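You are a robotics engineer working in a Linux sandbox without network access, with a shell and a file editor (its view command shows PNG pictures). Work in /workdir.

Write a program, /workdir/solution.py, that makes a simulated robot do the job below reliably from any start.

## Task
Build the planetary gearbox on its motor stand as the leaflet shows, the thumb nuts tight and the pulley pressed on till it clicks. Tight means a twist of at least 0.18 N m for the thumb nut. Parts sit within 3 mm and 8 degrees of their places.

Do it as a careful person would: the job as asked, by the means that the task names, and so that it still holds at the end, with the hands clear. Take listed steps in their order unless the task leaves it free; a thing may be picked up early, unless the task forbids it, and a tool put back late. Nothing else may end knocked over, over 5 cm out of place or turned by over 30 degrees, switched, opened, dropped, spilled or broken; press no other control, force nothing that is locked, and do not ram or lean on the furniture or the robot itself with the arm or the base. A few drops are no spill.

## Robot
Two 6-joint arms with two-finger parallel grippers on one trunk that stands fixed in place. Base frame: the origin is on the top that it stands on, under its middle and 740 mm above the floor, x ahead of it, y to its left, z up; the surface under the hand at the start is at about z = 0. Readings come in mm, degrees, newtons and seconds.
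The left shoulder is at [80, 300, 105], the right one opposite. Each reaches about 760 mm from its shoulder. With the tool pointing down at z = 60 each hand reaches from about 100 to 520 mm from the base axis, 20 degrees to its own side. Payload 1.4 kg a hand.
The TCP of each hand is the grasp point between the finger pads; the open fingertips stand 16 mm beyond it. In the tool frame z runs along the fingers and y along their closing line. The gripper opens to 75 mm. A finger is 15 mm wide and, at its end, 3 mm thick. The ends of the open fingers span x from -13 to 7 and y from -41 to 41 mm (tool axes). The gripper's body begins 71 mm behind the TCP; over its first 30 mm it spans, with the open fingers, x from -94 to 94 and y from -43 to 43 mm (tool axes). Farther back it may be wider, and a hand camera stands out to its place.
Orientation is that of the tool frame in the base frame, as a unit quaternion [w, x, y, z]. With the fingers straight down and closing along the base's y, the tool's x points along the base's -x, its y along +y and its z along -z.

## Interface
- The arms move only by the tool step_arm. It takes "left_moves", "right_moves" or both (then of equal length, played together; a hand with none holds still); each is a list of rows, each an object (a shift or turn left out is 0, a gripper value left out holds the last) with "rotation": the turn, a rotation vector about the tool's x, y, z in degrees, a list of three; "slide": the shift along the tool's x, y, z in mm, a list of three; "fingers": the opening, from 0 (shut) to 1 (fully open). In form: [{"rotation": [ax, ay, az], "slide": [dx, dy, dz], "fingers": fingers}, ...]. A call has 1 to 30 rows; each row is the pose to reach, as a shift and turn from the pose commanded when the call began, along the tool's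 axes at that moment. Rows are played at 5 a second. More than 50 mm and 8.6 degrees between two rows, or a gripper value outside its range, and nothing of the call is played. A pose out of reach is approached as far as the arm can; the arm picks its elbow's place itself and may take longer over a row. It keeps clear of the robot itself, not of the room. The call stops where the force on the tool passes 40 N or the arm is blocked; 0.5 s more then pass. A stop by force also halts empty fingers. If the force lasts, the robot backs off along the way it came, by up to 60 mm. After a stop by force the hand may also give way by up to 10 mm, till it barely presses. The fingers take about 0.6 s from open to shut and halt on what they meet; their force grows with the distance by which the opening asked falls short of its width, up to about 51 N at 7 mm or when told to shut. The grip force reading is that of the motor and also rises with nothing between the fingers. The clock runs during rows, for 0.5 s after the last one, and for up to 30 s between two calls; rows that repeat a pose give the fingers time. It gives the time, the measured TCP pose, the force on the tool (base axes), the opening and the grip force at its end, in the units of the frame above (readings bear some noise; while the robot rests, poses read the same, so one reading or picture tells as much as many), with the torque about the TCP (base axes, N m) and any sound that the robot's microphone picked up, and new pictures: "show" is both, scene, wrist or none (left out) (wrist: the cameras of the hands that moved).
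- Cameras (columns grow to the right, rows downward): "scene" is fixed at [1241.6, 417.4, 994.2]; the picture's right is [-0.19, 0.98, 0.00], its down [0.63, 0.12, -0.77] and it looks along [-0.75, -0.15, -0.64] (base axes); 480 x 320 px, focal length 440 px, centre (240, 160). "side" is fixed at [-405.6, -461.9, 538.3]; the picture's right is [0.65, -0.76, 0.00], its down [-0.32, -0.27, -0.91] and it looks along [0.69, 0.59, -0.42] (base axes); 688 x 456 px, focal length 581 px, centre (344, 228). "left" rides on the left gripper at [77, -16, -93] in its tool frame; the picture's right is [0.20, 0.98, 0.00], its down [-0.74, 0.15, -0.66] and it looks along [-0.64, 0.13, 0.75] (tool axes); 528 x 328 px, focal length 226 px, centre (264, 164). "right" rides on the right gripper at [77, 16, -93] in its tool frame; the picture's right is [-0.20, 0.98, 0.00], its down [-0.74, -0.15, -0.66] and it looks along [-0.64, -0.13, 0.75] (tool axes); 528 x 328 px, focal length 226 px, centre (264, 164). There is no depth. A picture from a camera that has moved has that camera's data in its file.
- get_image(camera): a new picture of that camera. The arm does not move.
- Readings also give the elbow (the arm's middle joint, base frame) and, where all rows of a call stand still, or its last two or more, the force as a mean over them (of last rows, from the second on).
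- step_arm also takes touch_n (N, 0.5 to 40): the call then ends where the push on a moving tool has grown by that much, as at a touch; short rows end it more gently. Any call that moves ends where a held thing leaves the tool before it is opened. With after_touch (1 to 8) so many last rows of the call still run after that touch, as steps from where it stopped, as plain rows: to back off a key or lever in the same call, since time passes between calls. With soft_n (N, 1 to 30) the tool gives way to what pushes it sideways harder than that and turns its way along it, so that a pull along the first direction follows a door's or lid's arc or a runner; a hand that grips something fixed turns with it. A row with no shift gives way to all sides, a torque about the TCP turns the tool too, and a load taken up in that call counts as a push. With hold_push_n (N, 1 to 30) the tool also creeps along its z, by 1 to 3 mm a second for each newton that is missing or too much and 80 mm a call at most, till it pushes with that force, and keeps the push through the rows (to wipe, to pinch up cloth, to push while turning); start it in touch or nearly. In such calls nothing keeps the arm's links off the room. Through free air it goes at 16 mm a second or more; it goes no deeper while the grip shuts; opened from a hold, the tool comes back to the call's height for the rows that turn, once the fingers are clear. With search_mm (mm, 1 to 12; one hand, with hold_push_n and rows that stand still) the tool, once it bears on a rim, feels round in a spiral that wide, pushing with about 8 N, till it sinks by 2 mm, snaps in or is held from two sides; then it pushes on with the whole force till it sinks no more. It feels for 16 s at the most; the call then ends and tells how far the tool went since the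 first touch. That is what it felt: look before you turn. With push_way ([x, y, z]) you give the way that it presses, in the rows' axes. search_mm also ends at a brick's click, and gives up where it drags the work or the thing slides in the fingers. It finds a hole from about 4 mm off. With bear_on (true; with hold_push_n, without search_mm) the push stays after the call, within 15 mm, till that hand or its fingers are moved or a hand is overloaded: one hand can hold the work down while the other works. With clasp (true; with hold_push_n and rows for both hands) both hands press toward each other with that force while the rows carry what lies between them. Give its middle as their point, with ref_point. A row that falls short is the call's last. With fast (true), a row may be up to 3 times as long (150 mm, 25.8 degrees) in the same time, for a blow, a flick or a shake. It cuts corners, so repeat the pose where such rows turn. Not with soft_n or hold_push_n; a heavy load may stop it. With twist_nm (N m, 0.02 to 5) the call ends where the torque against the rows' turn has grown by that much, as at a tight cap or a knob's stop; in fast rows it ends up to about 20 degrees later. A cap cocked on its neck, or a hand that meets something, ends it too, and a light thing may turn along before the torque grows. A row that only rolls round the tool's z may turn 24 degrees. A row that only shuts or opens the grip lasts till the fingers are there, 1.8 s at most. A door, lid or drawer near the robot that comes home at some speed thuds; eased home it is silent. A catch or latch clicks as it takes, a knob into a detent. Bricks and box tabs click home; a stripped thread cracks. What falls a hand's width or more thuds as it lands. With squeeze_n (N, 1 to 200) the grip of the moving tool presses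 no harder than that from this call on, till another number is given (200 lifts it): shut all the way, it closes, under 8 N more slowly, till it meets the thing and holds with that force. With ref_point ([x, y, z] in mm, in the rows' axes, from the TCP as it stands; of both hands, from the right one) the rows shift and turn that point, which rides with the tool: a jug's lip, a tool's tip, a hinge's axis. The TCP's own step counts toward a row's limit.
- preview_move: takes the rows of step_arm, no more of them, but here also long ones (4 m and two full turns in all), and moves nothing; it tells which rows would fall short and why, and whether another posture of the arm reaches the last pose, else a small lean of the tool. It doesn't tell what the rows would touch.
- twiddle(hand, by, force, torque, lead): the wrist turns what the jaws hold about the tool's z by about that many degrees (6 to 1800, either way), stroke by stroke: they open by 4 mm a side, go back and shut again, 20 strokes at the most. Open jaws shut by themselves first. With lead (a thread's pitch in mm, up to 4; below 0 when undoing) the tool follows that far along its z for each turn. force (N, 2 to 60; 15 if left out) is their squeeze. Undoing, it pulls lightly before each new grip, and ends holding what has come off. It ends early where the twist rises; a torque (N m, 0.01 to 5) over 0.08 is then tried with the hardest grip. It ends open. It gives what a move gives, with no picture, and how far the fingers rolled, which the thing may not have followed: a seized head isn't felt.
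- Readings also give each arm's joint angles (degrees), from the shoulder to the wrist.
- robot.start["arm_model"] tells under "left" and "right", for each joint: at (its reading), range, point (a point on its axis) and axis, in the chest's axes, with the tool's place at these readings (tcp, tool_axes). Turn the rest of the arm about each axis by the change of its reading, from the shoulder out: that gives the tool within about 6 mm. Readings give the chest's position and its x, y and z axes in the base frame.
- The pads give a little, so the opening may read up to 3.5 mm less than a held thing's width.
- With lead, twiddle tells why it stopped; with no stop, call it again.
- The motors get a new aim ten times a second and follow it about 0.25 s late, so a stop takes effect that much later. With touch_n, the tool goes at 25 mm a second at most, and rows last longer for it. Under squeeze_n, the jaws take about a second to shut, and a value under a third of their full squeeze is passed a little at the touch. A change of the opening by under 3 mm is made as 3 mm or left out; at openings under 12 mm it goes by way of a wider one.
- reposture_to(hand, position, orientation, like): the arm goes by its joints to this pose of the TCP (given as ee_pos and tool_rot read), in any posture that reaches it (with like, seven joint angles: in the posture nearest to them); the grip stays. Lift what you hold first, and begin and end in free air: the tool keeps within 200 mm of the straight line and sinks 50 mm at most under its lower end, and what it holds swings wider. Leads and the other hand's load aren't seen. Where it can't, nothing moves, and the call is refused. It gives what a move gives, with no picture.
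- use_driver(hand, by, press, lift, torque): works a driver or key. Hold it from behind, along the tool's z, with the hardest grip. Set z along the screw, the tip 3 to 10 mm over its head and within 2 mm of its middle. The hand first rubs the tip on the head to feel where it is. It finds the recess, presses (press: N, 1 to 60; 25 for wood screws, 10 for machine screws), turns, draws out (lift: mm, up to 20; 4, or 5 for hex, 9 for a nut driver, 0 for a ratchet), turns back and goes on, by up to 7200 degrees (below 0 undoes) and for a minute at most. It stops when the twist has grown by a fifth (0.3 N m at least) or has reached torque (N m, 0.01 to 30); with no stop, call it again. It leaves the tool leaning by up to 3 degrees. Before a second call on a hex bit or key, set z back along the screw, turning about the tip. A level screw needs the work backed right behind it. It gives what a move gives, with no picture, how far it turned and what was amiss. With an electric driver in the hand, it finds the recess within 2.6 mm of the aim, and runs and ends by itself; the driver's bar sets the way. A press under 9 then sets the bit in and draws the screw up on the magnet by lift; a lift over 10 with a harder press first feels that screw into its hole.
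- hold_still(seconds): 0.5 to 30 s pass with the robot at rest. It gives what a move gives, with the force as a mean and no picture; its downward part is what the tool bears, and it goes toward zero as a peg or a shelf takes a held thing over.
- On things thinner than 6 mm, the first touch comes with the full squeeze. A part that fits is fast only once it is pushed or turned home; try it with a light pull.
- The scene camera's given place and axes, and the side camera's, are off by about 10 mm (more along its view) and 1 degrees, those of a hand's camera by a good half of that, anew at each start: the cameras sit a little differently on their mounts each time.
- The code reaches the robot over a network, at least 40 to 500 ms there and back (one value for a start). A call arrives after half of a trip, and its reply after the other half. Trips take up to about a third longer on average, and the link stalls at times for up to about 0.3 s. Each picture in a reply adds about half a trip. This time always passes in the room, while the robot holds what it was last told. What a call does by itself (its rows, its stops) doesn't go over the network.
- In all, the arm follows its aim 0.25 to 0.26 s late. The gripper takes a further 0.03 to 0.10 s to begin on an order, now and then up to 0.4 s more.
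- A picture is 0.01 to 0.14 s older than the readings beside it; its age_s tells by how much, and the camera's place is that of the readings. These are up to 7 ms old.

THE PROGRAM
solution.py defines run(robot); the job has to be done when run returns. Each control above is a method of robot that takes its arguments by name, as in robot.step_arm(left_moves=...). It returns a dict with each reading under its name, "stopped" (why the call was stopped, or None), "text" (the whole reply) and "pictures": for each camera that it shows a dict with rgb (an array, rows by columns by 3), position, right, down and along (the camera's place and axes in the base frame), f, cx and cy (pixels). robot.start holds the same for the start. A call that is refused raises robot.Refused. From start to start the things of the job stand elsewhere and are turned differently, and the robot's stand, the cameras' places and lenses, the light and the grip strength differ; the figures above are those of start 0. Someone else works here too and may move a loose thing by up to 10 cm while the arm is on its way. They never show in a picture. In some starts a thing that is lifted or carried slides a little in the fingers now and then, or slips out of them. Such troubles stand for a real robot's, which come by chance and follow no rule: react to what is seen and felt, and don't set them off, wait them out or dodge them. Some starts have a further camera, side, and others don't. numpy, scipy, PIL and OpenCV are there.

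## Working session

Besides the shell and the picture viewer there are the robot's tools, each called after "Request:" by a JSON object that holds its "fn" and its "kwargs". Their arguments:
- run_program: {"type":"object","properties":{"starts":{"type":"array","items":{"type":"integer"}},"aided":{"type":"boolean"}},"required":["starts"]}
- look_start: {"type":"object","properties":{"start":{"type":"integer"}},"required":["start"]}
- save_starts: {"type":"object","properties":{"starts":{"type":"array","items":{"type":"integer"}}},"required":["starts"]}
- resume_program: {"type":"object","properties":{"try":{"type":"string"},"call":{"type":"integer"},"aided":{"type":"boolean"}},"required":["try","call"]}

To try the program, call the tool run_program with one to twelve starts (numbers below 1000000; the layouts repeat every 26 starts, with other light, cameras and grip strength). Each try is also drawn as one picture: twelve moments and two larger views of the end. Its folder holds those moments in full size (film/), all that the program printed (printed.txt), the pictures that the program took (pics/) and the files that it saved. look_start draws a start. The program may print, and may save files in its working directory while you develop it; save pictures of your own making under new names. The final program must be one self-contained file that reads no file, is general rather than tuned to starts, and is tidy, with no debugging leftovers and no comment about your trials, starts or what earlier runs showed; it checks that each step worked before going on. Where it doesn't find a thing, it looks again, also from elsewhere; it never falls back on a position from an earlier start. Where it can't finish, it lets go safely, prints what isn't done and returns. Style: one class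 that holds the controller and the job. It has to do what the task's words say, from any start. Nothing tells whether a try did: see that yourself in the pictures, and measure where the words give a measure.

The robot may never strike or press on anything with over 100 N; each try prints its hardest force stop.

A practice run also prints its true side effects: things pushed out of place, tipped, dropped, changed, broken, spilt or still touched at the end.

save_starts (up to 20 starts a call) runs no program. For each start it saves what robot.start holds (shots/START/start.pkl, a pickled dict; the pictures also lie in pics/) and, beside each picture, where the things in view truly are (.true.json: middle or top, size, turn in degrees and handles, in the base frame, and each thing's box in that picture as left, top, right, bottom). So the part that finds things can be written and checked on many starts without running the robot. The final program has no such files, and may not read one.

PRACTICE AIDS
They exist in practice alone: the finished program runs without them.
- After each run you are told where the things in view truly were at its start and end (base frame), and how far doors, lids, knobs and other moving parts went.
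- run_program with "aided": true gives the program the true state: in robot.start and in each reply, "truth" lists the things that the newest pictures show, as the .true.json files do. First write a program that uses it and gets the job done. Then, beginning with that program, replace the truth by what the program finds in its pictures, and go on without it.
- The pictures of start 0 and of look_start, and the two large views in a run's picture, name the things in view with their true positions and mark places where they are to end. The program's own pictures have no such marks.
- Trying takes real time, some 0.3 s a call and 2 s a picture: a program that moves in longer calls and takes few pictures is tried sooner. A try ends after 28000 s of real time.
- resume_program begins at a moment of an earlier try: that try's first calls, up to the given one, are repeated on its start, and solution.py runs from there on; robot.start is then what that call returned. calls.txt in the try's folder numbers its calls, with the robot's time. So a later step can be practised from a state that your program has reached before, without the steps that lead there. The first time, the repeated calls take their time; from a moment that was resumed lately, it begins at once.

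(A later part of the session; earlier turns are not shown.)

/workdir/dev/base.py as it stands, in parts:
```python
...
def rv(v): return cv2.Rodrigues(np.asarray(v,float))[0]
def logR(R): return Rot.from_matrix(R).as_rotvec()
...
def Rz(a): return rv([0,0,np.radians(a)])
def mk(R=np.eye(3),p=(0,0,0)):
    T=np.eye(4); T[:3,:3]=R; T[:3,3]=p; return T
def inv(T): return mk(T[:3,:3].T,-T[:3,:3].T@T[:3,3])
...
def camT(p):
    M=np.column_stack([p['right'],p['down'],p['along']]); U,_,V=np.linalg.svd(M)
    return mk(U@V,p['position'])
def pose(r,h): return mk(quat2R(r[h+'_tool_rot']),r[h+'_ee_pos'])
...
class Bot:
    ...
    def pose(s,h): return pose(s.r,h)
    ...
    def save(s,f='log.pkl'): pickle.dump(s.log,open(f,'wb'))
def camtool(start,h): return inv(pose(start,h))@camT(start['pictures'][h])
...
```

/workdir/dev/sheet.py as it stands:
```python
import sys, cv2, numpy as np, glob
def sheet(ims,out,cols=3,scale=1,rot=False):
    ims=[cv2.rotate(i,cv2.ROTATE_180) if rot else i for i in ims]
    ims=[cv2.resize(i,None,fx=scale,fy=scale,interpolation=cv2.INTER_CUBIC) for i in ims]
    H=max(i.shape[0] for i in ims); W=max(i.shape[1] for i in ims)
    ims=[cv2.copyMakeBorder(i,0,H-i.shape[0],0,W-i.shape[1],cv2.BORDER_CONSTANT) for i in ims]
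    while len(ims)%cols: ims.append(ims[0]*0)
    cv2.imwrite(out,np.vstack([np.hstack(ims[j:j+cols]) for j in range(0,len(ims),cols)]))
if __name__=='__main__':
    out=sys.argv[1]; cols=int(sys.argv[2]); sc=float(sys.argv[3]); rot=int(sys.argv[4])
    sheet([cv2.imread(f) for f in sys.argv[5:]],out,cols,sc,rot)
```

View /workdir/view/a.png

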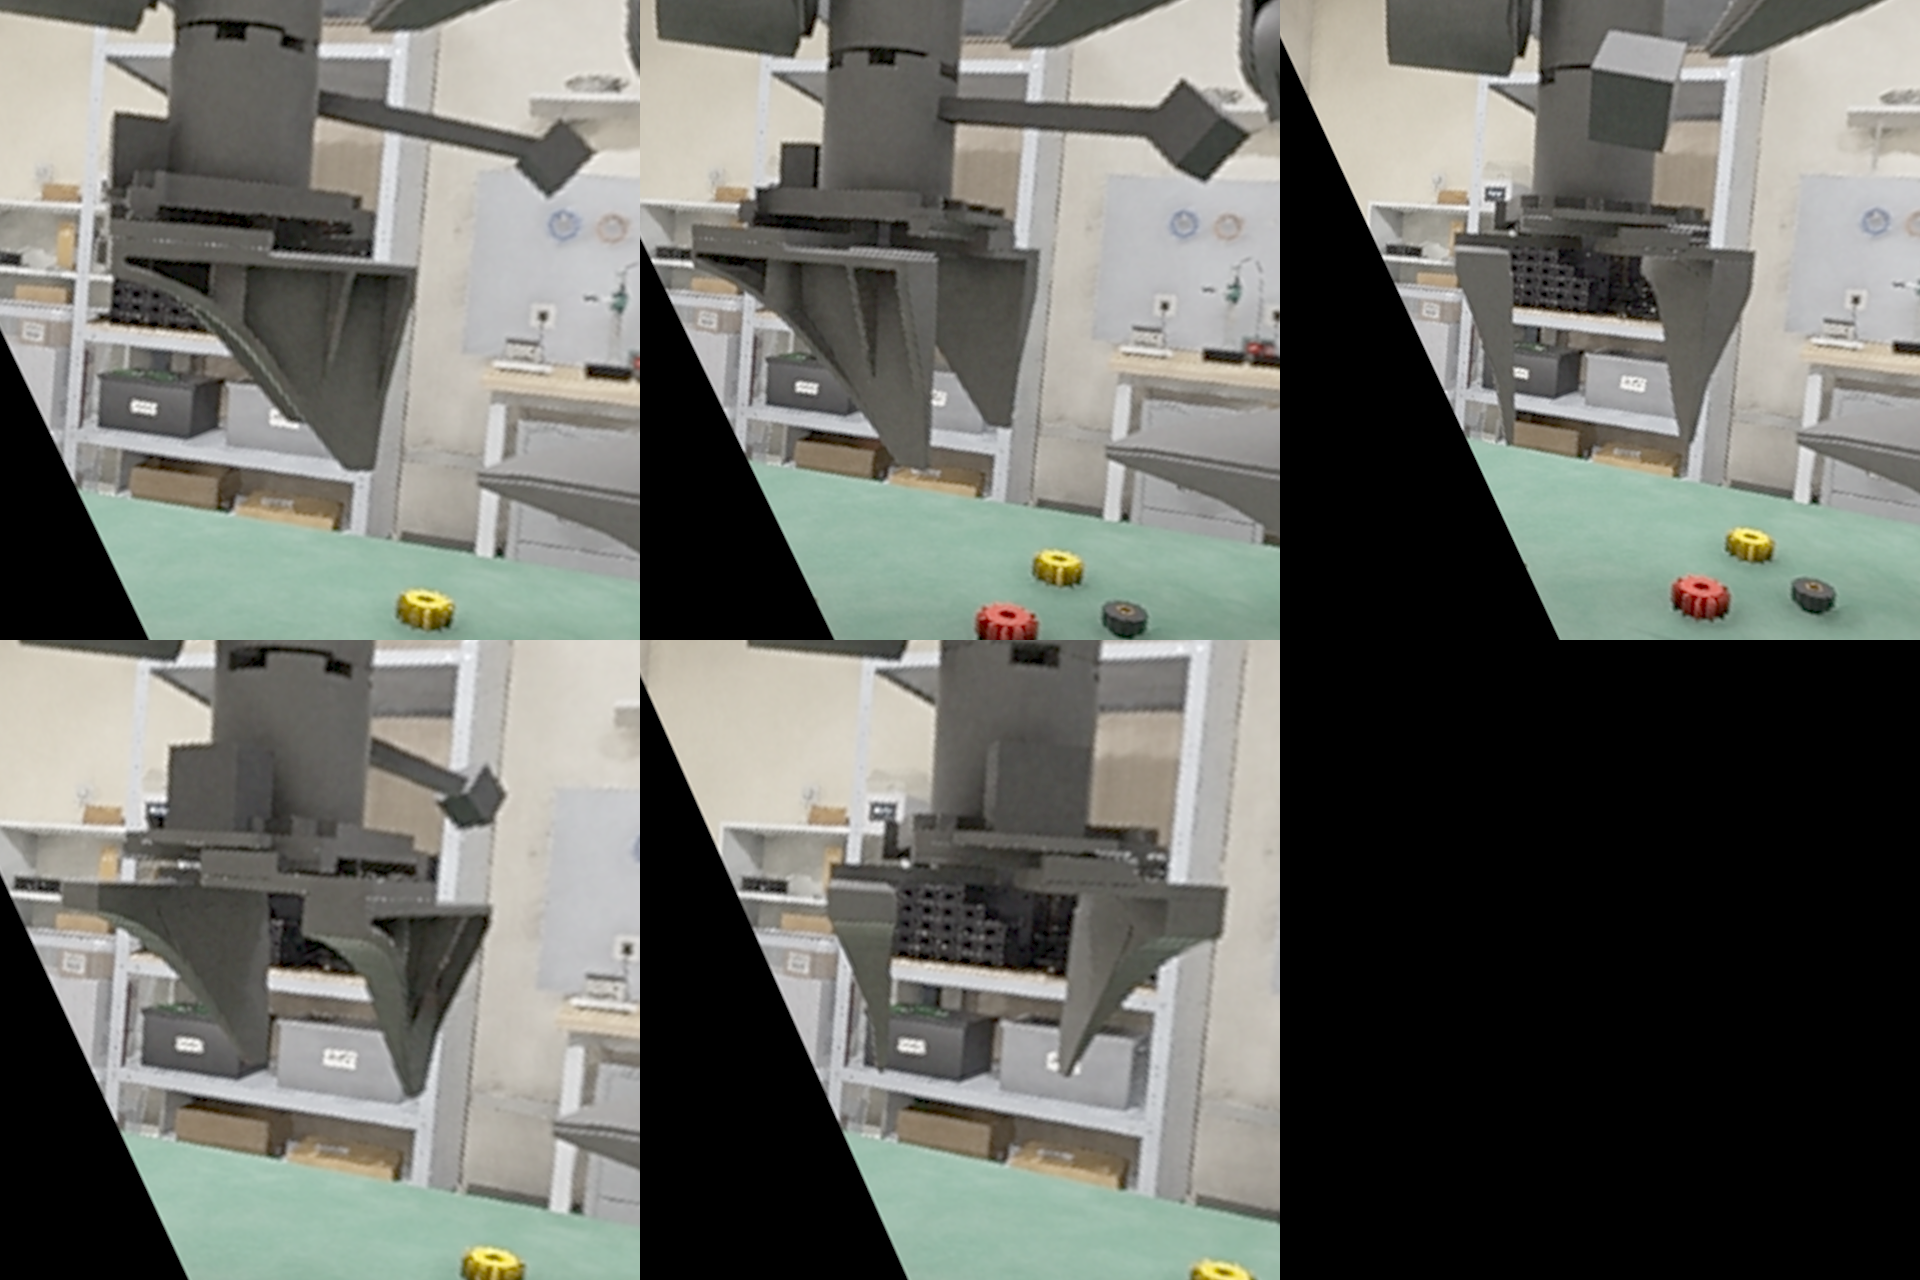

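```bash
cd /workdir/dev; cat > vis.py <<'E'
from base import *
from types import SimpleNamespace as NS
def polar(r,a): a=np.radians(a); return np.stack([r*np.cos(a),r*np.sin(a)],-1)
def circle(r,at=(0,0),n=24,turn=0): return polar(r,turn+np.arange(n)*360/n)+at
def thirds(pts): return np.vstack([pts@Rz(a)[:2,:2].T for a in(0,120,240)])
def triangle(R,r): return thirds(polar(r,np.linspace(-60,60,9))+(R,0))
def lugged(R,Rs,r):
    a=np.degrees(np.arcsin(r/R))
    return thirds(np.vstack([polar(r,np.linspace(-90,90,11))+(Rs,0),polar(R,np.linspace(a,120-a,28))]))
def at_z(poly,z): return np.column_stack([poly,np.full(len(poly),z)])
def prism(poly,z0,z1,**kw): return NS(rings=np.array([at_z(poly,z0),at_z(poly,z1)]),**{**dict(hole=False,sharp=True,w=1.),**kw})
def turned(profile,at=(0,0),n=24,**kw):
    return NS(rings=np.array([at_z(circle(r,at,n),z) for r,z in profile]),**{**dict(hole=False,sharp=True,w=1.),**kw})
def teeth(n,r0,r1,w0,w1,z0,z1,roof,slope,turn=0,roofed_below=True):
    """pointed teeth that stand from radius r0 (root) to r1 (tip)"""
    rm=(r0+r1)/2; wm=0.62*w0+0.38*w1
    def sec(z,k,dz):
        p=np.array([[r0,-w0/2*k,z],[rm,-wm/2*k,z+dz/2],[r1,-w1/2*k,z+dz],[r1,w1/2*k,z+dz],[rm,wm/2*k,z+dz/2],[r0,w0/2*k,z]])
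        return p if r1>r0 else p[::-1]
    rings=np.array([sec(z0,0.1 if roofed_below else 1,slope if roofed_below else 0),sec(z0+roof,1,0),sec(z1-roof,1,0),sec(z1,0.1,-slope)])
    return [NS(rings=rings@Rz(turn+360*i/n).T,hole=False,sharp=False,w=0.6) for i in range(n)]
def unit(v): return v/(np.linalg.norm(v,axis=-1,keepdims=True)+1e-12)
def build(lofts,step=1.5,solid=True):
    E=[]
    for li,L in enumerate(lofts):
        S=L.rings[:,::-1] if L.hole else L.rings
        nxt=np.roll(S,-1,1)
        F=unit(np.cross(nxt[:-1]-S[:-1]+nxt[1:]-S[1:],S[1:]-S[:-1]+nxt[1:]-nxt[:-1]))
        cap=np.zeros_like(F[:1]); cap[...,2]=1
        G=np.concatenate([cap if getattr(L,'blind',False) else -cap,F,cap])
        for A,B,n1,n2,ring in((S,nxt,G[:-1],G[1:],1),(S[:-1],S[1:],np.roll(F,1,1),F,0)):
            A,B,n1,n2=(x.reshape(-1,3) for x in(A,B,n1,n2))
            sharp=((n1*n2).sum(1)<0.8)&bool(L.sharp and ring)
            ln=np.linalg.norm(B-A,axis=1)
            cnt=np.maximum(1,np.round(ln/step/(1 if ring else 1.3))).astype(int)*(ln>0.3)
            i=np.repeat(np.arange(len(A)),cnt); t=(np.concatenate([np.arange(c) for c in cnt])+0.5)/cnt[i]
            w=L.w*np.minimum(ln/np.maximum(cnt,1)/step,1)*np.where(n1[:,2]<-0.99,0.5,1)
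            E.append(np.column_stack([A[i]+(B-A)[i]*t[:,None],unit(B-A)[i],n1[i],n2[i],sharp[i],w[i],np.full(len(i),li)]))
    E=np.vstack(E); E=E[E[:,13]>0]
    m=NS(P=E[:,:3],T=E[:,3:6],N1=E[:,6:9],N2=E[:,9:12],sharp=E[:,12]>0,w=E[:,13],loft=E[:,14].astype(int))
    allp=np.vstack([L.rings.reshape(-1,3) for L in lofts])
    m.lo=allp.min(0)-1; m.hi=allp.max(0)+1; m.radius=np.hypot(*allp[:,:2].T).max(); m.height=allp[:,2].max()
    if solid:
        nx,ny,nz=np.ceil((m.hi-m.lo)*2).astype(int)
        V=np.zeros((nz,ny,nx),np.uint8)
        for k in range(nz):
            z=m.lo[2]+(k+0.5)/2
            for L in lofts:
                zs=L.rings[:,:,2].mean(1)
                if zs[0]<=z<zs[-1]:
                    j=np.searchsorted(zs,z,'right')-1; t=(z-zs[j])/(zs[j+1]-zs[j])
                    p=(L.rings[j]*(1-t)+L.rings[j+1]*t)[:,:2]
                    cv2.fillPoly(V[k],[np.round(((p-m.lo[:2])*2-0.5)*16).astype(np.int32)],0 if L.hole else 1,shift=4)
            V[k]=cv2.erode(V[k],np.ones((3,3),np.uint8))
        V[1:-1]&=V[:-2]&V[2:]
        m.V=V>0
    return m
def blocked(m,P,eye):
    """which of the points P (in the part's frame) does the part hide from the eye"""
    D=unit(eye-P); D=np.where(np.abs(D)<1e-6,1e-6,D)
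    a=(m.lo-P)/D; b=(m.hi-P)/D
    t0=np.maximum(np.minimum(a,b).max(1),0.6); t1=np.maximum(a,b).min(1)
    out=np.zeros(len(P),bool); i=np.nonzero(t1>t0)[0]
    if len(i):
        n=int(min((t1-t0)[i].max()/0.9+2,110))
        t=(t0[i,None]+(t1-t0)[i,None]*np.linspace(0,1,n)).astype(np.float32)
        ix=[np.clip((((P[i,c]-m.lo[c])*2).astype(np.float32)[:,None]+(D[i,c]*2).astype(np.float32)[:,None]*t).astype(np.int32),0,m.V.shape[2-c]-1) for c in range(3)]
        out[i]=m.V[ix[2],ix[1],ix[0]].any(1)
    return out
def apply(T,P): return P@T[:3,:3].T+T[:3,3]
def project(v,X): return X[...,:2]/np.maximum(X[...,2:],1)*v.f+v.c
def view(p):
    img=cv2.GaussianBlur(p['rgb'].astype(np.float32),(0,0),0.6)
    return NS(img=img,rgb=p['rgb'],f=p['f'],c=np.array([p['cx']-0.5,p['cy']-0.5]),free=np.ones(img.shape[:2],bool))
def visible(v,m,T,others=(),self_hide=True):
    eye=inv(T)[:3,3]; D=unit(eye-m.P)
    f1=(m.N1*D).sum(1)>0; f2=(m.N2*D).sum(1)>0
    i=np.nonzero((f1^f2)|(m.sharp&f1))[0]
    X=apply(T,m.P[i]); u=project(v,X); H,W=v.free.shape
    ok=(X[:,2]>15)&(u>2).all(1)&(u<(W-3,H-3)).all(1)&(np.abs((m.T[i]*D[i]).sum(1))<0.95)
    i=i[ok]; u=np.round(u[ok]).astype(int); i=i[v.free[u[:,1],u[:,0]]]
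    if self_hide and hasattr(m,'V'): i=i[~blocked(m,m.P[i],eye)]
    for m2,T2 in others:
        A=inv(T2); i=i[~blocked(m2,apply(A@T,m.P[i]),A[:3,3])]
    return i
def normals(v,P,Tn,T):
    X=apply(T,P); u=project(v,X); t=unit(project(v,X+0.1*Tn@T[:3,:3].T)-u)
    return u,np.column_stack([t[:,1],-t[:,0]])
def peaks(v,u,n,reach,img=None):
    """offsets along the normals, and strengths, of the picture's edges near the points u"""
    s=np.arange(-reach-1,reach+1.01,0.5)
    M=(u[:,None]+n[:,None]*s[:,None]).astype(np.float32)
    prof=cv2.remap(v.img if img is None else img,M[...,0],M[...,1],cv2.INTER_CUBIC,borderMode=cv2.BORDER_REPLICATE)
    g=prof[:,2:]-prof[:,:-2]; g=np.sqrt((g*g).sum(-1)) if g.ndim==3 else np.abs(g)
    a,b,c=g[:,:-2],g[:,1:-1],g[:,2:]
    top=(b>=a)&(b>c)
    off=s[2:-2]+0.25*(a-c)/np.minimum(a-2*b+c,-1e-6)*top
    return off,b*top
def pose_jac(v,P,T,n):
    X=apply(T,P); g=np.column_stack([n,-(n*X[:,:2]).sum(1)/X[:,2]])*v.f/X[:,2:]
    g=g@T[:3,:3]
    return np.hstack([g,np.cross(P,g)])
def nudge(T,x): return T@mk(rv(x[3:]),x[:3])
def gap(A,B):
    D=inv(A)@B; return np.r_[D[:3,3],logR(D[:3,:3])]
def match(off,g,shift,sigma,floor=6.):
    st=g*g/(g*g+floor**2*4)*np.sqrt(np.minimum(g,60)/60)
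    like=st*np.exp(-0.5*((off-shift[:,None])/sigma)**2)
    j=like.argmax(1); r=np.arange(len(j))
    return off[r,j]-shift,like[r,j]
def refine(v,P,Tn,w,T,prior_T,prior_info,sigmas=(3,2,1.3,0.9,0.7),px=1.0):
    for sg in sigmas:
        u,n=normals(v,P,Tn,T); off,g=peaks(v,u,n,np.ceil(2.5*sg)); J=pose_jac(v,P,T,n)
        x=np.zeros(6); e=gap(prior_T,T)
        for it in range(4):
            r,like=match(off,g,J@x,sg); W=w*like/px**2
            H=(J.T*W)@J
            x+=np.linalg.solve(H+prior_info,J.T@(W*r)-prior_info@(e+x))
        T=nudge(T,x)
    return T,H,(w*like).sum()/max(w.sum(),1e-6)
def info(*s): return np.diag(1/np.r_[s[:3],np.radians(s[3:])]**2)
def oriented(v):
    if not hasattr(v,'ori'):
        gx=cv2.Sobel(v.img,-1,1,0,scale=1/8); gy=cv2.Sobel(v.img,-1,0,1,scale=1/8)
        a,b,c=(gx*gx).sum(2),(gx*gy).sum(2),(gy*gy).sum(2)
        mag=np.sqrt(a+c); k=mag/(mag+8)/(a+c+1e-6)
        v.ori=np.dstack([(a-c)*k,2*b*k])*v.free[...,None]
    return v.ori
def shift_scores(v,u,n,w,reach,blur=1.0):
    """how well the edges u, n lie on the picture's, for all shifts up to reach"""
    O=cv2.GaussianBlur(oriented(v),(0,0),blur)
    lo=np.floor(u.min(0)).astype(int); sz=np.ceil(u.max(0)).astype(int)-lo+1
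    K=np.zeros((sz[1],sz[0],2),np.float32); ij=np.round(u-lo).astype(int)
    np.add.at(K,(ij[:,1],ij[:,0]),np.column_stack([n[:,0]**2-n[:,1]**2,2*n[:,0]*n[:,1]])*w[:,None])
    O=cv2.copyMakeBorder(O,*[reach+2]*4,cv2.BORDER_CONSTANT)
    return cv2.matchTemplate(O[lo[1]+2:lo[1]+2+sz[1]+2*reach,lo[0]+2:lo[0]+2+sz[0]+2*reach],K,cv2.TM_CCORR)
def draw(v,items,scale=3,gamma=0.8):
    im=cv2.resize((255*(v.rgb[:,:,::-1]/255.)**gamma).astype(np.uint8),None,fx=scale,fy=scale,interpolation=cv2.INTER_CUBIC)
    for X in items:
        for x,y in (project(v,X)+0.5)*scale-0.5: cv2.circle(im,(int(x*16),int(y*16)),int(16*max(1,scale/4)),(255,0,255),-1,cv2.LINE_AA,4)
    return im
E
cat > models.py <<'E'
from vis import *
DIM=dict(Rs=59.,Ro=53.,rl=7.,
 sb_r=15.,sb_h=8.,post=7.,pl_lo=47.,pl_hi=55.,boss_r=18.,boss_h=4.5,hex_r=5.8,hex_top=72.,stud=3.,
 ring_h=24.5,ring_in=48.,ring_tip=42.5,ring_hole=3.5,ring_w0=5.,ring_w1=2.,ring_roof=2.5,
 Rp=30.,tri_r=9.,car_t=4.5,car_hole=18.5,pin=4.5,car_h=23.,pin_ch=1.,
 pl_root=11.5,pl_tip=17.,pl_bore=5.,pl_w0=2.6,pl_w1=1.,roof=3.,slope=1.,
 sun_root=11.7,sun_tip=17.5,sun_hex=6.1,sun_w0=3.4,sun_w1=1.6,
 gp_t=4.5,gp_hole=5.,gp_boss=18.,gp_bh=9.5,gp_h=24.,
 out_t=4.5,out_h=36.,shaft=6.,
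 cov_t=4.,cov_hub=20.,cov_h=13.,cov_seat=16.3,cov_bore=8.,cov_floor=7.,cov_hole=3.5,win0=23.,win1=43.,wina=27.,
 br_r=16.,br_h=9.,br_bore=6.3,br_s0=9.,br_s1=13.,
 pu_r=20.,pu_h=20.,pu_bore=6.5,pu_hub=17.,pu_fl=1.5,
 nut_r=12.5,nut_r2=11.5,nut_lo=5.,nut_hub=7.,nut_in=4.5,nut_bore=3.)
import os,json
if os.path.exists('/workdir/dev/dims.json'): DIM.update(json.load(open('/workdir/dev/dims.json')))
def lofts(name,D):
    d=NS(**D); studs=polar(d.Rs,np.array([0,120,240])); pins=polar(d.Rp,np.array([0,120,240]))
    if name=='stand':
        return [prism(triangle(d.Rs,d.sb_r),0,d.sb_h)]+[prism(circle(d.post,c),d.sb_h,d.pl_lo,w=0.5) for c in studs]+[prism(lugged(d.Ro,d.Rs,d.rl),d.pl_lo,d.pl_hi),
          prism(circle(d.boss_r,n=48),d.pl_hi,d.pl_hi+d.boss_h)]+[turned([(d.stud,d.pl_hi),(d.stud,121),(d.stud-0.8,122)],c,w=0.7) for c in studs]
    if name=='hex': return [prism(circle(d.hex_r,n=6),d.pl_hi+d.boss_h,d.hex_top)]
    if name=='ring':
        return [prism(lugged(d.Ro,d.Rs,d.rl),0,d.ring_h),prism(circle(d.ring_in,n=72),0,d.ring_h,hole=True,w=0.5)]+[prism(circle(d.ring_hole,c,16),0,d.ring_h,hole=True) for c in studs]+teeth(36,d.ring_in,d.ring_tip,d.ring_w0,d.ring_w1,0.5,d.ring_h-0.5,d.ring_roof,1,turn=D.get('ring_turn',0))
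    if name=='carrier':
        return [prism(triangle(d.Rp,d.tri_r),0,d.car_t),prism(circle(d.car_hole,n=48),0,d.car_t,hole=True)]+[turned([(d.pin,d.car_t),(d.pin,d.car_h-d.pin_ch),(d.pin-d.pin_ch,d.car_h)],c,sharp=False) for c in pins]
    if name=='planet':
        return [prism(circle(d.pl_root,n=36),0,14),prism(circle(d.pl_bore),0,14,hole=True)]+teeth(12,d.pl_root,d.pl_tip,d.pl_w0,d.pl_w1,0,14,d.roof,d.slope,turn=D.get('pl_turn',0))
    if name=='sun':
        return [prism(circle(d.sun_root,n=36),0,14),prism(circle(d.sun_hex,n=6,turn=D.get('hex_turn',0)),0,14,hole=True)]+teeth(12,d.sun_root,d.sun_tip,d.sun_w0,d.sun_w1,0,14,d.roof,d.slope,turn=D.get('sun_turn',0))
    if name=='geared':
        return [prism(triangle(d.Rp,d.tri_r),0,d.gp_t)]+[prism(circle(d.gp_hole,c),0,d.gp_t,hole=True) for c in pins]+[prism(circle(d.gp_boss,n=48),d.gp_t,d.gp_bh,w=0.5),prism(circle(d.sun_root,n=36),d.gp_bh,d.gp_h)]+teeth(12,d.sun_root,d.sun_tip,d.sun_w0,d.sun_w1,d.gp_bh,d.gp_h,d.roof,d.slope,turn=D.get('gp_turn',0),roofed_below=False)
    if name=='output':
        return [prism(triangle(d.Rp,d.tri_r),0,d.out_t)]+[prism(circle(d.gp_hole,c),0,d.out_t,hole=True) for c in pins]+[turned([(d.shaft,d.out_t),(d.shaft,d.out_h-1),(d.shaft-1,d.out_h)],sharp=False)]
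    if name=='cover':
        a=np.linspace(-d.wina,d.wina,4); win=np.vstack([polar(d.win1,a),polar(d.win0,a[::-1])])
        return [prism(lugged(d.Ro,d.Rs,d.rl),0,d.cov_t),prism(circle(d.cov_hub,n=48),d.cov_t,d.cov_h),prism(circle(d.cov_seat,n=48),d.cov_floor,d.cov_h,hole=True,blind=True),prism(circle(d.cov_bore),0,d.cov_floor,hole=True)]+[prism(circle(d.cov_hole,c,16),0,d.cov_t,hole=True) for c in studs]+[prism(win@Rz(t)[:2,:2].T,0,d.cov_t,hole=True) for t in(60,180,300)]
    if name=='bearing':
        return [prism(circle(d.br_r,n=48),0,d.br_h),prism(circle(d.br_s1,n=36),d.br_h-0.2,d.br_h,hole=True),prism(circle(d.br_s0,n=36),d.br_h-0.2,d.br_h),prism(circle(d.br_bore),0,d.br_h,hole=True)]
    if name=='pulley':
        return [prism(circle(d.pu_r,n=48),0,d.pu_fl),prism(circle(d.pu_hub,n=48),d.pu_fl,d.pu_h-d.pu_fl,w=0.5),prism(circle(d.pu_r,n=48),d.pu_h-d.pu_fl,d.pu_h),prism(circle(d.pu_bore),0,d.pu_h,hole=True)]
    if name=='nut':
        return [prism(circle(d.nut_hub),0,d.nut_lo,w=0.3),prism(circle(d.nut_r2,n=36),d.nut_lo,14),prism(circle(d.nut_in,n=16),13.9,14.1,w=2),prism(circle(d.nut_bore,n=16),0,14.1,hole=True,w=2)]
NAMES='stand hex ring carrier planet sun geared output cover bearing pulley nut'.split()
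def models(D=DIM): return {n:build(lofts(n,D)) for n in NAMES}
TRUE={'geared carrier plate':('geared',7.5),'gearbox cover':('cover',6.5),'thumb nut':('nut',0),'planet carrier':('carrier',7.5),'planet gear':('planet',0),'gearbox motor stand':('stand',10.5),'ring gear':('ring',6.5),'ball bearing':('bearing',0),'sun gear':('sun',0),'output plate':('output',7.5)}
def truth_parts(tr):
    out=[]
    for t in tr:
        n,off=TRUE.get(t['name'],('pulley',0)); R=Rz(t['yaw'])
        out.append((n,mk(R,np.r_[t['centre'][:2],t['foot_top_z'][0]]-R@[off,0,0])))
    return out
E
cd /workdir; python3 - <<'E'
import sys; sys.path.insert(0,'dev')
from models import *
from sheet import sheet
import time
t=time.time(); M=models(); print(time.time()-t,{n:len(m.P) for n,m in M.items()})
L=pickle.load(open('dev/geo.pkl','rb'))
out=[]
for i in (13,49,0,18,45,37):
    e=L[i]; v=view(e['pic']); C=inv(camT(e['pic']))
    parts=truth_parts(e['truth'])
    P=[];Tn=[];w=[]
    for n,T in parts:
        m=M[n]; j=visible(v,m,C@T)
        P.append(apply(T,m.P[j])); Tn.append(m.T[j]@T[:3,:3].T); w.append(m.w[j])
    P=np.vstack(P);Tn=np.vstack(Tn);w=np.concatenate(w)
    best=None
    for roll in np.arange(-6,6.1,1.5):
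      C1=mk(Rz(roll))@C
      u,n=normals(v,P,Tn,C1); ok=(u>2).all(1)&(u<(525,325)).all(1); S=shift_scores(v,u[ok],n[ok],w[ok],36,1.5)
      y,x=np.unravel_index(S.argmax(),S.shape)
      if best is None or S.max()>best[0]: best=(S.max(),mk(rv([-(y-36)/250,(x-36)/250,0]))@C1)
    C2,H,sc=refine(v,P,Tn,w,best[1],best[1],info(100,100,100,20,20,20),sigmas=(6,5,4,3,2,2,1.3,0.9))
    print(i,sc,gap(inv(C),inv(C2))*[1,1,1,57.3,57.3,57.3])
    out.append(draw(v,[apply(C2,P)],2))
sheet(out,'view/a.png',2,0.95,1)
E
```

```text
0.20615720748901367 {'stand': 6168, 'hex': 84, 'ring': 8073, 'carrier': 1584, 'planet': 1476, 'sun': 1374, 'geared': 2340, 'output': 1128, 'cover': 2130, 'bearing': 720, 'pulley': 1296, 'nut': 548}
13 0.24971346967949556 [ 15.74 -22.95  -4.99  -3.77  -1.75  -5.48]
49 0.2957216793891168 [ 6.31 16.33  1.08  0.49 -2.11  1.17]
0 0.16975390728066955 [-8.89 -1.75 10.28 -1.32 -1.29 -4.23]
18 0.21146097111669568 [-3.4   3.3   8.24 -0.06  0.69 -0.27]
45 0.21211009169286105 [ 7.17 -0.88  4.66 -1.58 -1.91  2.12]
37 0.40842878249222986 [-10.3    7.64  -6.12   0.47  -1.01  -2.21]
```

View /workdir/view/a.png

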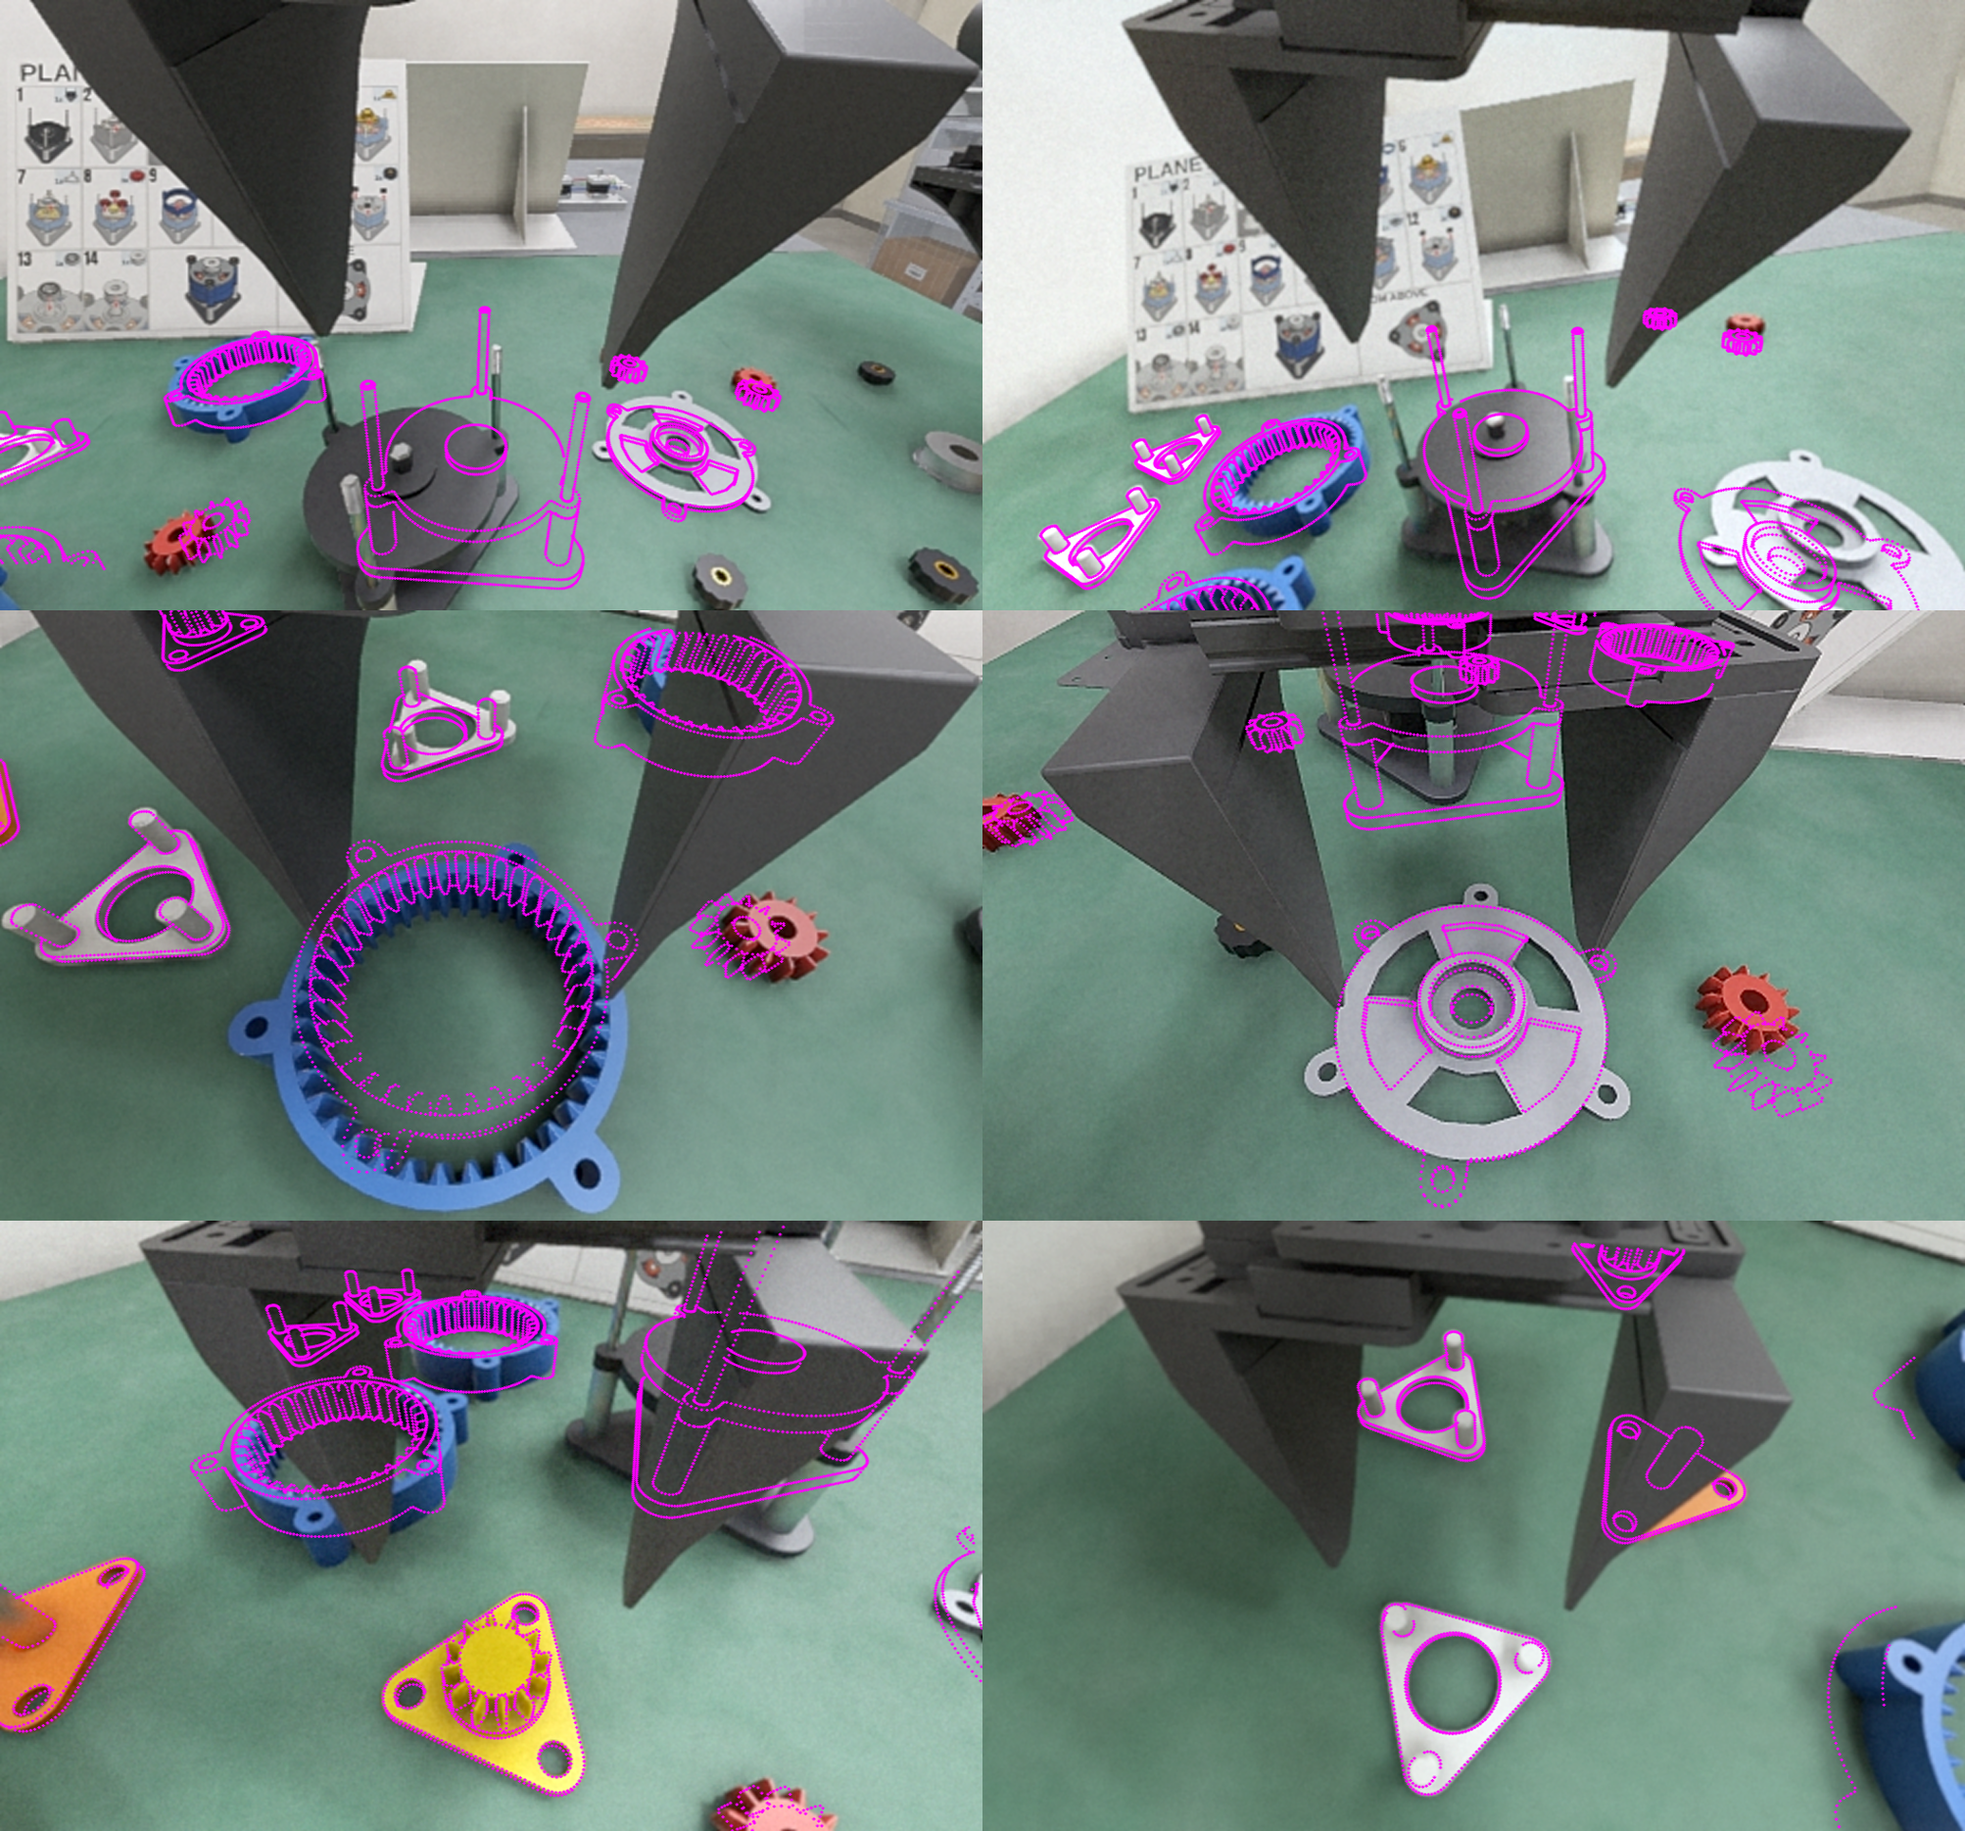

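```bash
cd /workdir; sed -i "s/n,off=TRUE.get(t\['name'\],('pulley',0)); R=Rz(t\['yaw'\])/n,off=TRUE.get(t['name'],('pulley',0)); R=Rz(t['yaw']+(180 if n in('ring','cover','stand') else 0))/" dev/models.py
python3 - <<'E'
import sys; sys.path.insert(0,'dev')
from base import *
for h in('left','right'):
    A=np.array([np.r_[camtool(d,h)[:3,3],np.degrees(logR(camtool(d,h)[:3,:3]))] for d in [pickle.load(open(f'shots/{i}/start.pkl','rb')) for i in range(26)]])
    print(h,A.mean(0),A.std(0))
for r in('007_start1','007_start14'):
  L=pickle.load(open(f'runs/{r}/log.pkl','rb'))
  A=np.array([np.r_[(inv(pose(e['r'],e['h']))@camT(e['pic']))[:3,3]] for e in L if e['h']=='left']); print(A.mean(0),A.std(0))
E
cat > dev/fitfinger.py <<'E'
from models import *
from sheet import sheet
import glob
FZ=np.array([-62,-50,-35,-20,-8,0,6,11,16.])
F0=np.array([[-80,-62,-45,-32,-22,-16,-12,-8,-4],[12,11,9.5,8,7,6.5,6,5.5,5],[1.5,1.2,1,.7,.4,.2,0,0,0],[23,20,15,11,7,5,4,3,2.5]],float)
def finger(F):
    rings=np.array([[[a,c,z],[b,c,z],[b,d,z],[a,d*0.8+c*0.2,z]] for z,a,b,c,d in zip(FZ,*F)])
    return rings
def fmodel(F,w):
    R=finger(F)+[0,w/2,0]; R2=(R*[1,-1,1])[:,::-1]
    return build([NS(rings=r,hole=False,sharp=False,w=1.) for r in(R,R2)],step=1e9,solid=False)
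def samples(F,w,X,sel=None):
    """silhouette samples: long edges and the tip's rim"""
    R=finger(F)+[0,w/2,0]; out=[];keep=[]
    for S in (R,(R*[1,-1,1])[:,::-1]):
        nxt=np.roll(S,-1,1); Fn=unit(np.cross(nxt[:-1]-S[:-1]+nxt[1:]-S[1:],S[1:]-S[:-1]+nxt[1:]-nxt[:-1]))
        for k in range(len(S)-1):
            for i in range(4):
                for t in np.linspace(0.1,0.9,7 if k<4 else 4):
                    p=S[k,i]*(1-t)+S[k+1,i]*t; d=X[:3,3]-p
                    out.append(np.r_[p,unit(S[k+1,i]-S[k,i])]); keep.append((Fn[k,i]@d>0)!=(Fn[k,i-1]@d>0))
        for i in range(4):
            for t in ((0.2,0.4,0.6,0.8) if i%2==0 else (0.35,0.65)):
                p=S[-1,i]*(1-t)+nxt[-1,i]*t; out.append(np.r_[p,unit(nxt[-1,i]-S[-1,i])]); keep.append(Fn[-1,i]@(X[:3,3]-p)>0)
    out=np.array(out); sel=np.array(keep) if sel is None else sel
    return out[sel,:3],out[sel,3:],sel
sets=[]
for r in('009_start0','009_start9','009_start16'):
    L=pickle.load(open(f'runs/{r}/log.pkl','rb'))
    for h in('left','right'):
        E=[e for e in L if e['h']==h and e['tag']=='fingers'][:3]
        sets.append(dict(name=r+h,X0=inv(pose(E[0]['r'],h))@camT(E[0]['pic']),pics=[(view(e['pic']),e['r'][h+'_width']) for e in E]))
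for i in range(26):
    d=pickle.load(open(f'shots/{i}/start.pkl','rb'))
    for h in('left','right'):
        if i not in(0,9,16): sets.append(dict(name=str(i)+h,X0=camtool(d,h),pics=[(view(d['pictures'][h]),75.)]))
F=F0.copy()
if os.path.exists('dev/finger.npy'): F=np.load('dev/finger.npy')
for s in sets:
    v,w=s['pics'][0]; best=None
    for dz in np.arange(-24,25,3):
        X=s['X0']@mk(p=(0,0,dz)); P,Tn,_=samples(F,w,X); k=P[:,2]>-35
        u,n=normals(v,P[k],Tn[k],inv(X)); ok=(u>2).all(1)&(u<(525,325)).all(1)
        S=shift_scores(v,u[ok],n[ok],np.ones(ok.sum()),30,1.5); y,x=np.unravel_index(S.argmax(),S.shape)
        if best is None or S.max()>best[0]: best=(S.max(),X@mk(p=(-(x-30)*(115-dz)/226,-(y-30)*(115-dz)/226,0)))
    s['T']=inv(best[1])
def prior(s,T): return gap(s['X0'],inv(T))/np.r_[4,4,9,[0.007]*3]
for it,sg in enumerate([5,4,4,3,3,2,2,1.5,1.5,1,1,1,.8,.8]):
    nF=F.size; N=nF+6*len(sets); H=np.zeros((N,N)); b=np.zeros(N); tot=[]
    for si,s in enumerate(sets):
        ix=np.r_[np.arange(nF),nF+6*si+np.arange(6)]
        for v,w in s['pics']:
            T=s['T']; P,Tn,sel=samples(F,w,inv(T)); u,n=normals(v,P,Tn,T); ok=(u>2).all(1)&(u<(525,325)).all(1)
            off,g=peaks(v,u,n,np.ceil(2.5*sg)); r,like=match(off,g,np.zeros(len(u)),sg); like*=ok
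            key=round(w)
            cache=globals().setdefault('cache',{})
            if (it,) not in cache:
                allsel=np.ones(len(sel),bool); P0=samples(F,75,inv(T),allsel)[0]
                cache[(it,)]=np.array([samples(F+0.01*(np.arange(nF)==j).reshape(F.shape),75,inv(T),allsel)[0]-P0 for j in range(nF)])/0.01
            Jp=pose_jac(v,P,T,n); J=np.hstack([np.einsum('jnc,nc->nj',cache[(it,)][:,sel],Jp[:,:3]),Jp])
            H[np.ix_(ix,ix)]+=(J.T*like)@J; b[ix]+=J.T@(like*r); tot.append(like.sum()/ok.sum()); s['score']=tot[-1]
        e=prior(s,s['T']); J=np.array([(prior(s,nudge(s['T'],1e-4*np.eye(6)[j]))-e)/1e-4 for j in range(6)]).T
        H[np.ix_(ix[nF:],ix[nF:])]+=J.T@J; b[ix[nF:]]-=J.T@e
    sig=np.array([[4]*9,[1.5]*9,[.7,.7,.7,.5,.3,.1,.02,.02,.02],[2]*9],float).ravel()
    H[:nF,:nF]+=np.diag(1/sig**2); b[:nF]+=(F0-F).ravel()/sig**2
    x=np.linalg.solve(H,b); F+=x[:nF].reshape(F.shape)
    for si,s in enumerate(sets): s['T']=nudge(s['T'],x[nF+6*si:nF+6*si+6])
    print(it,np.mean(tot))
print(F); np.save('dev/finger.npy',F)
G=np.array([gap(s['X0'],inv(s['T']))*[1,1,1,57.3,57.3,57.3] for s in sets])
for s,g in list(zip(sets,G))[:14]: print(s['name'],g,round(s['score'],2))
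print(G.mean(0),G.std(0),sorted([round(s['score'],2) for s in sets])[:10])
sheet([draw(v,[apply(s['T'],samples(F,w,inv(s['T']))[0])],2)[150:,150:-150] for s in sets[:2]+sets[6:9] for v,w in s['pics']],'view/a.png',3,0.85,1)
E
time PYTHONPATH=dev python3 dev/fitfinger.py
```

```text
left [ 77.72 -16.23 -92.58 -34.35 -28.    74.7 ] [1.   0.85 0.53 0.08 0.06 0.07]
right [ 77.42  16.18 -94.09 -29.54 -36.23  96.82] [0.5  0.43 0.22 0.08 0.07 0.08]
[ 76.89 -15.73 -92.53] [0.68 0.79 0.34]
[ 77.64 -17.1  -93.17] [0.87 0.45 0.35]Traceback (most recent call last):
  File "/workdir/dev/fitfinger.py", line 1, in <module>
    from models import *
  File "/workdir/dev/models.py", line 1, in <module>
    from vis import *
  File "/workdir/dev/vis.py", line 1, in <module>
    from base import *
  File "/workdir/dev/base.py", line 1, in <module>
    import numpy as np, cv2, pickle, time
ModuleNotFoundError: No module named 'cv2'

real	0m0.100s
user	0m0.149s
sys	0m0.012s
```

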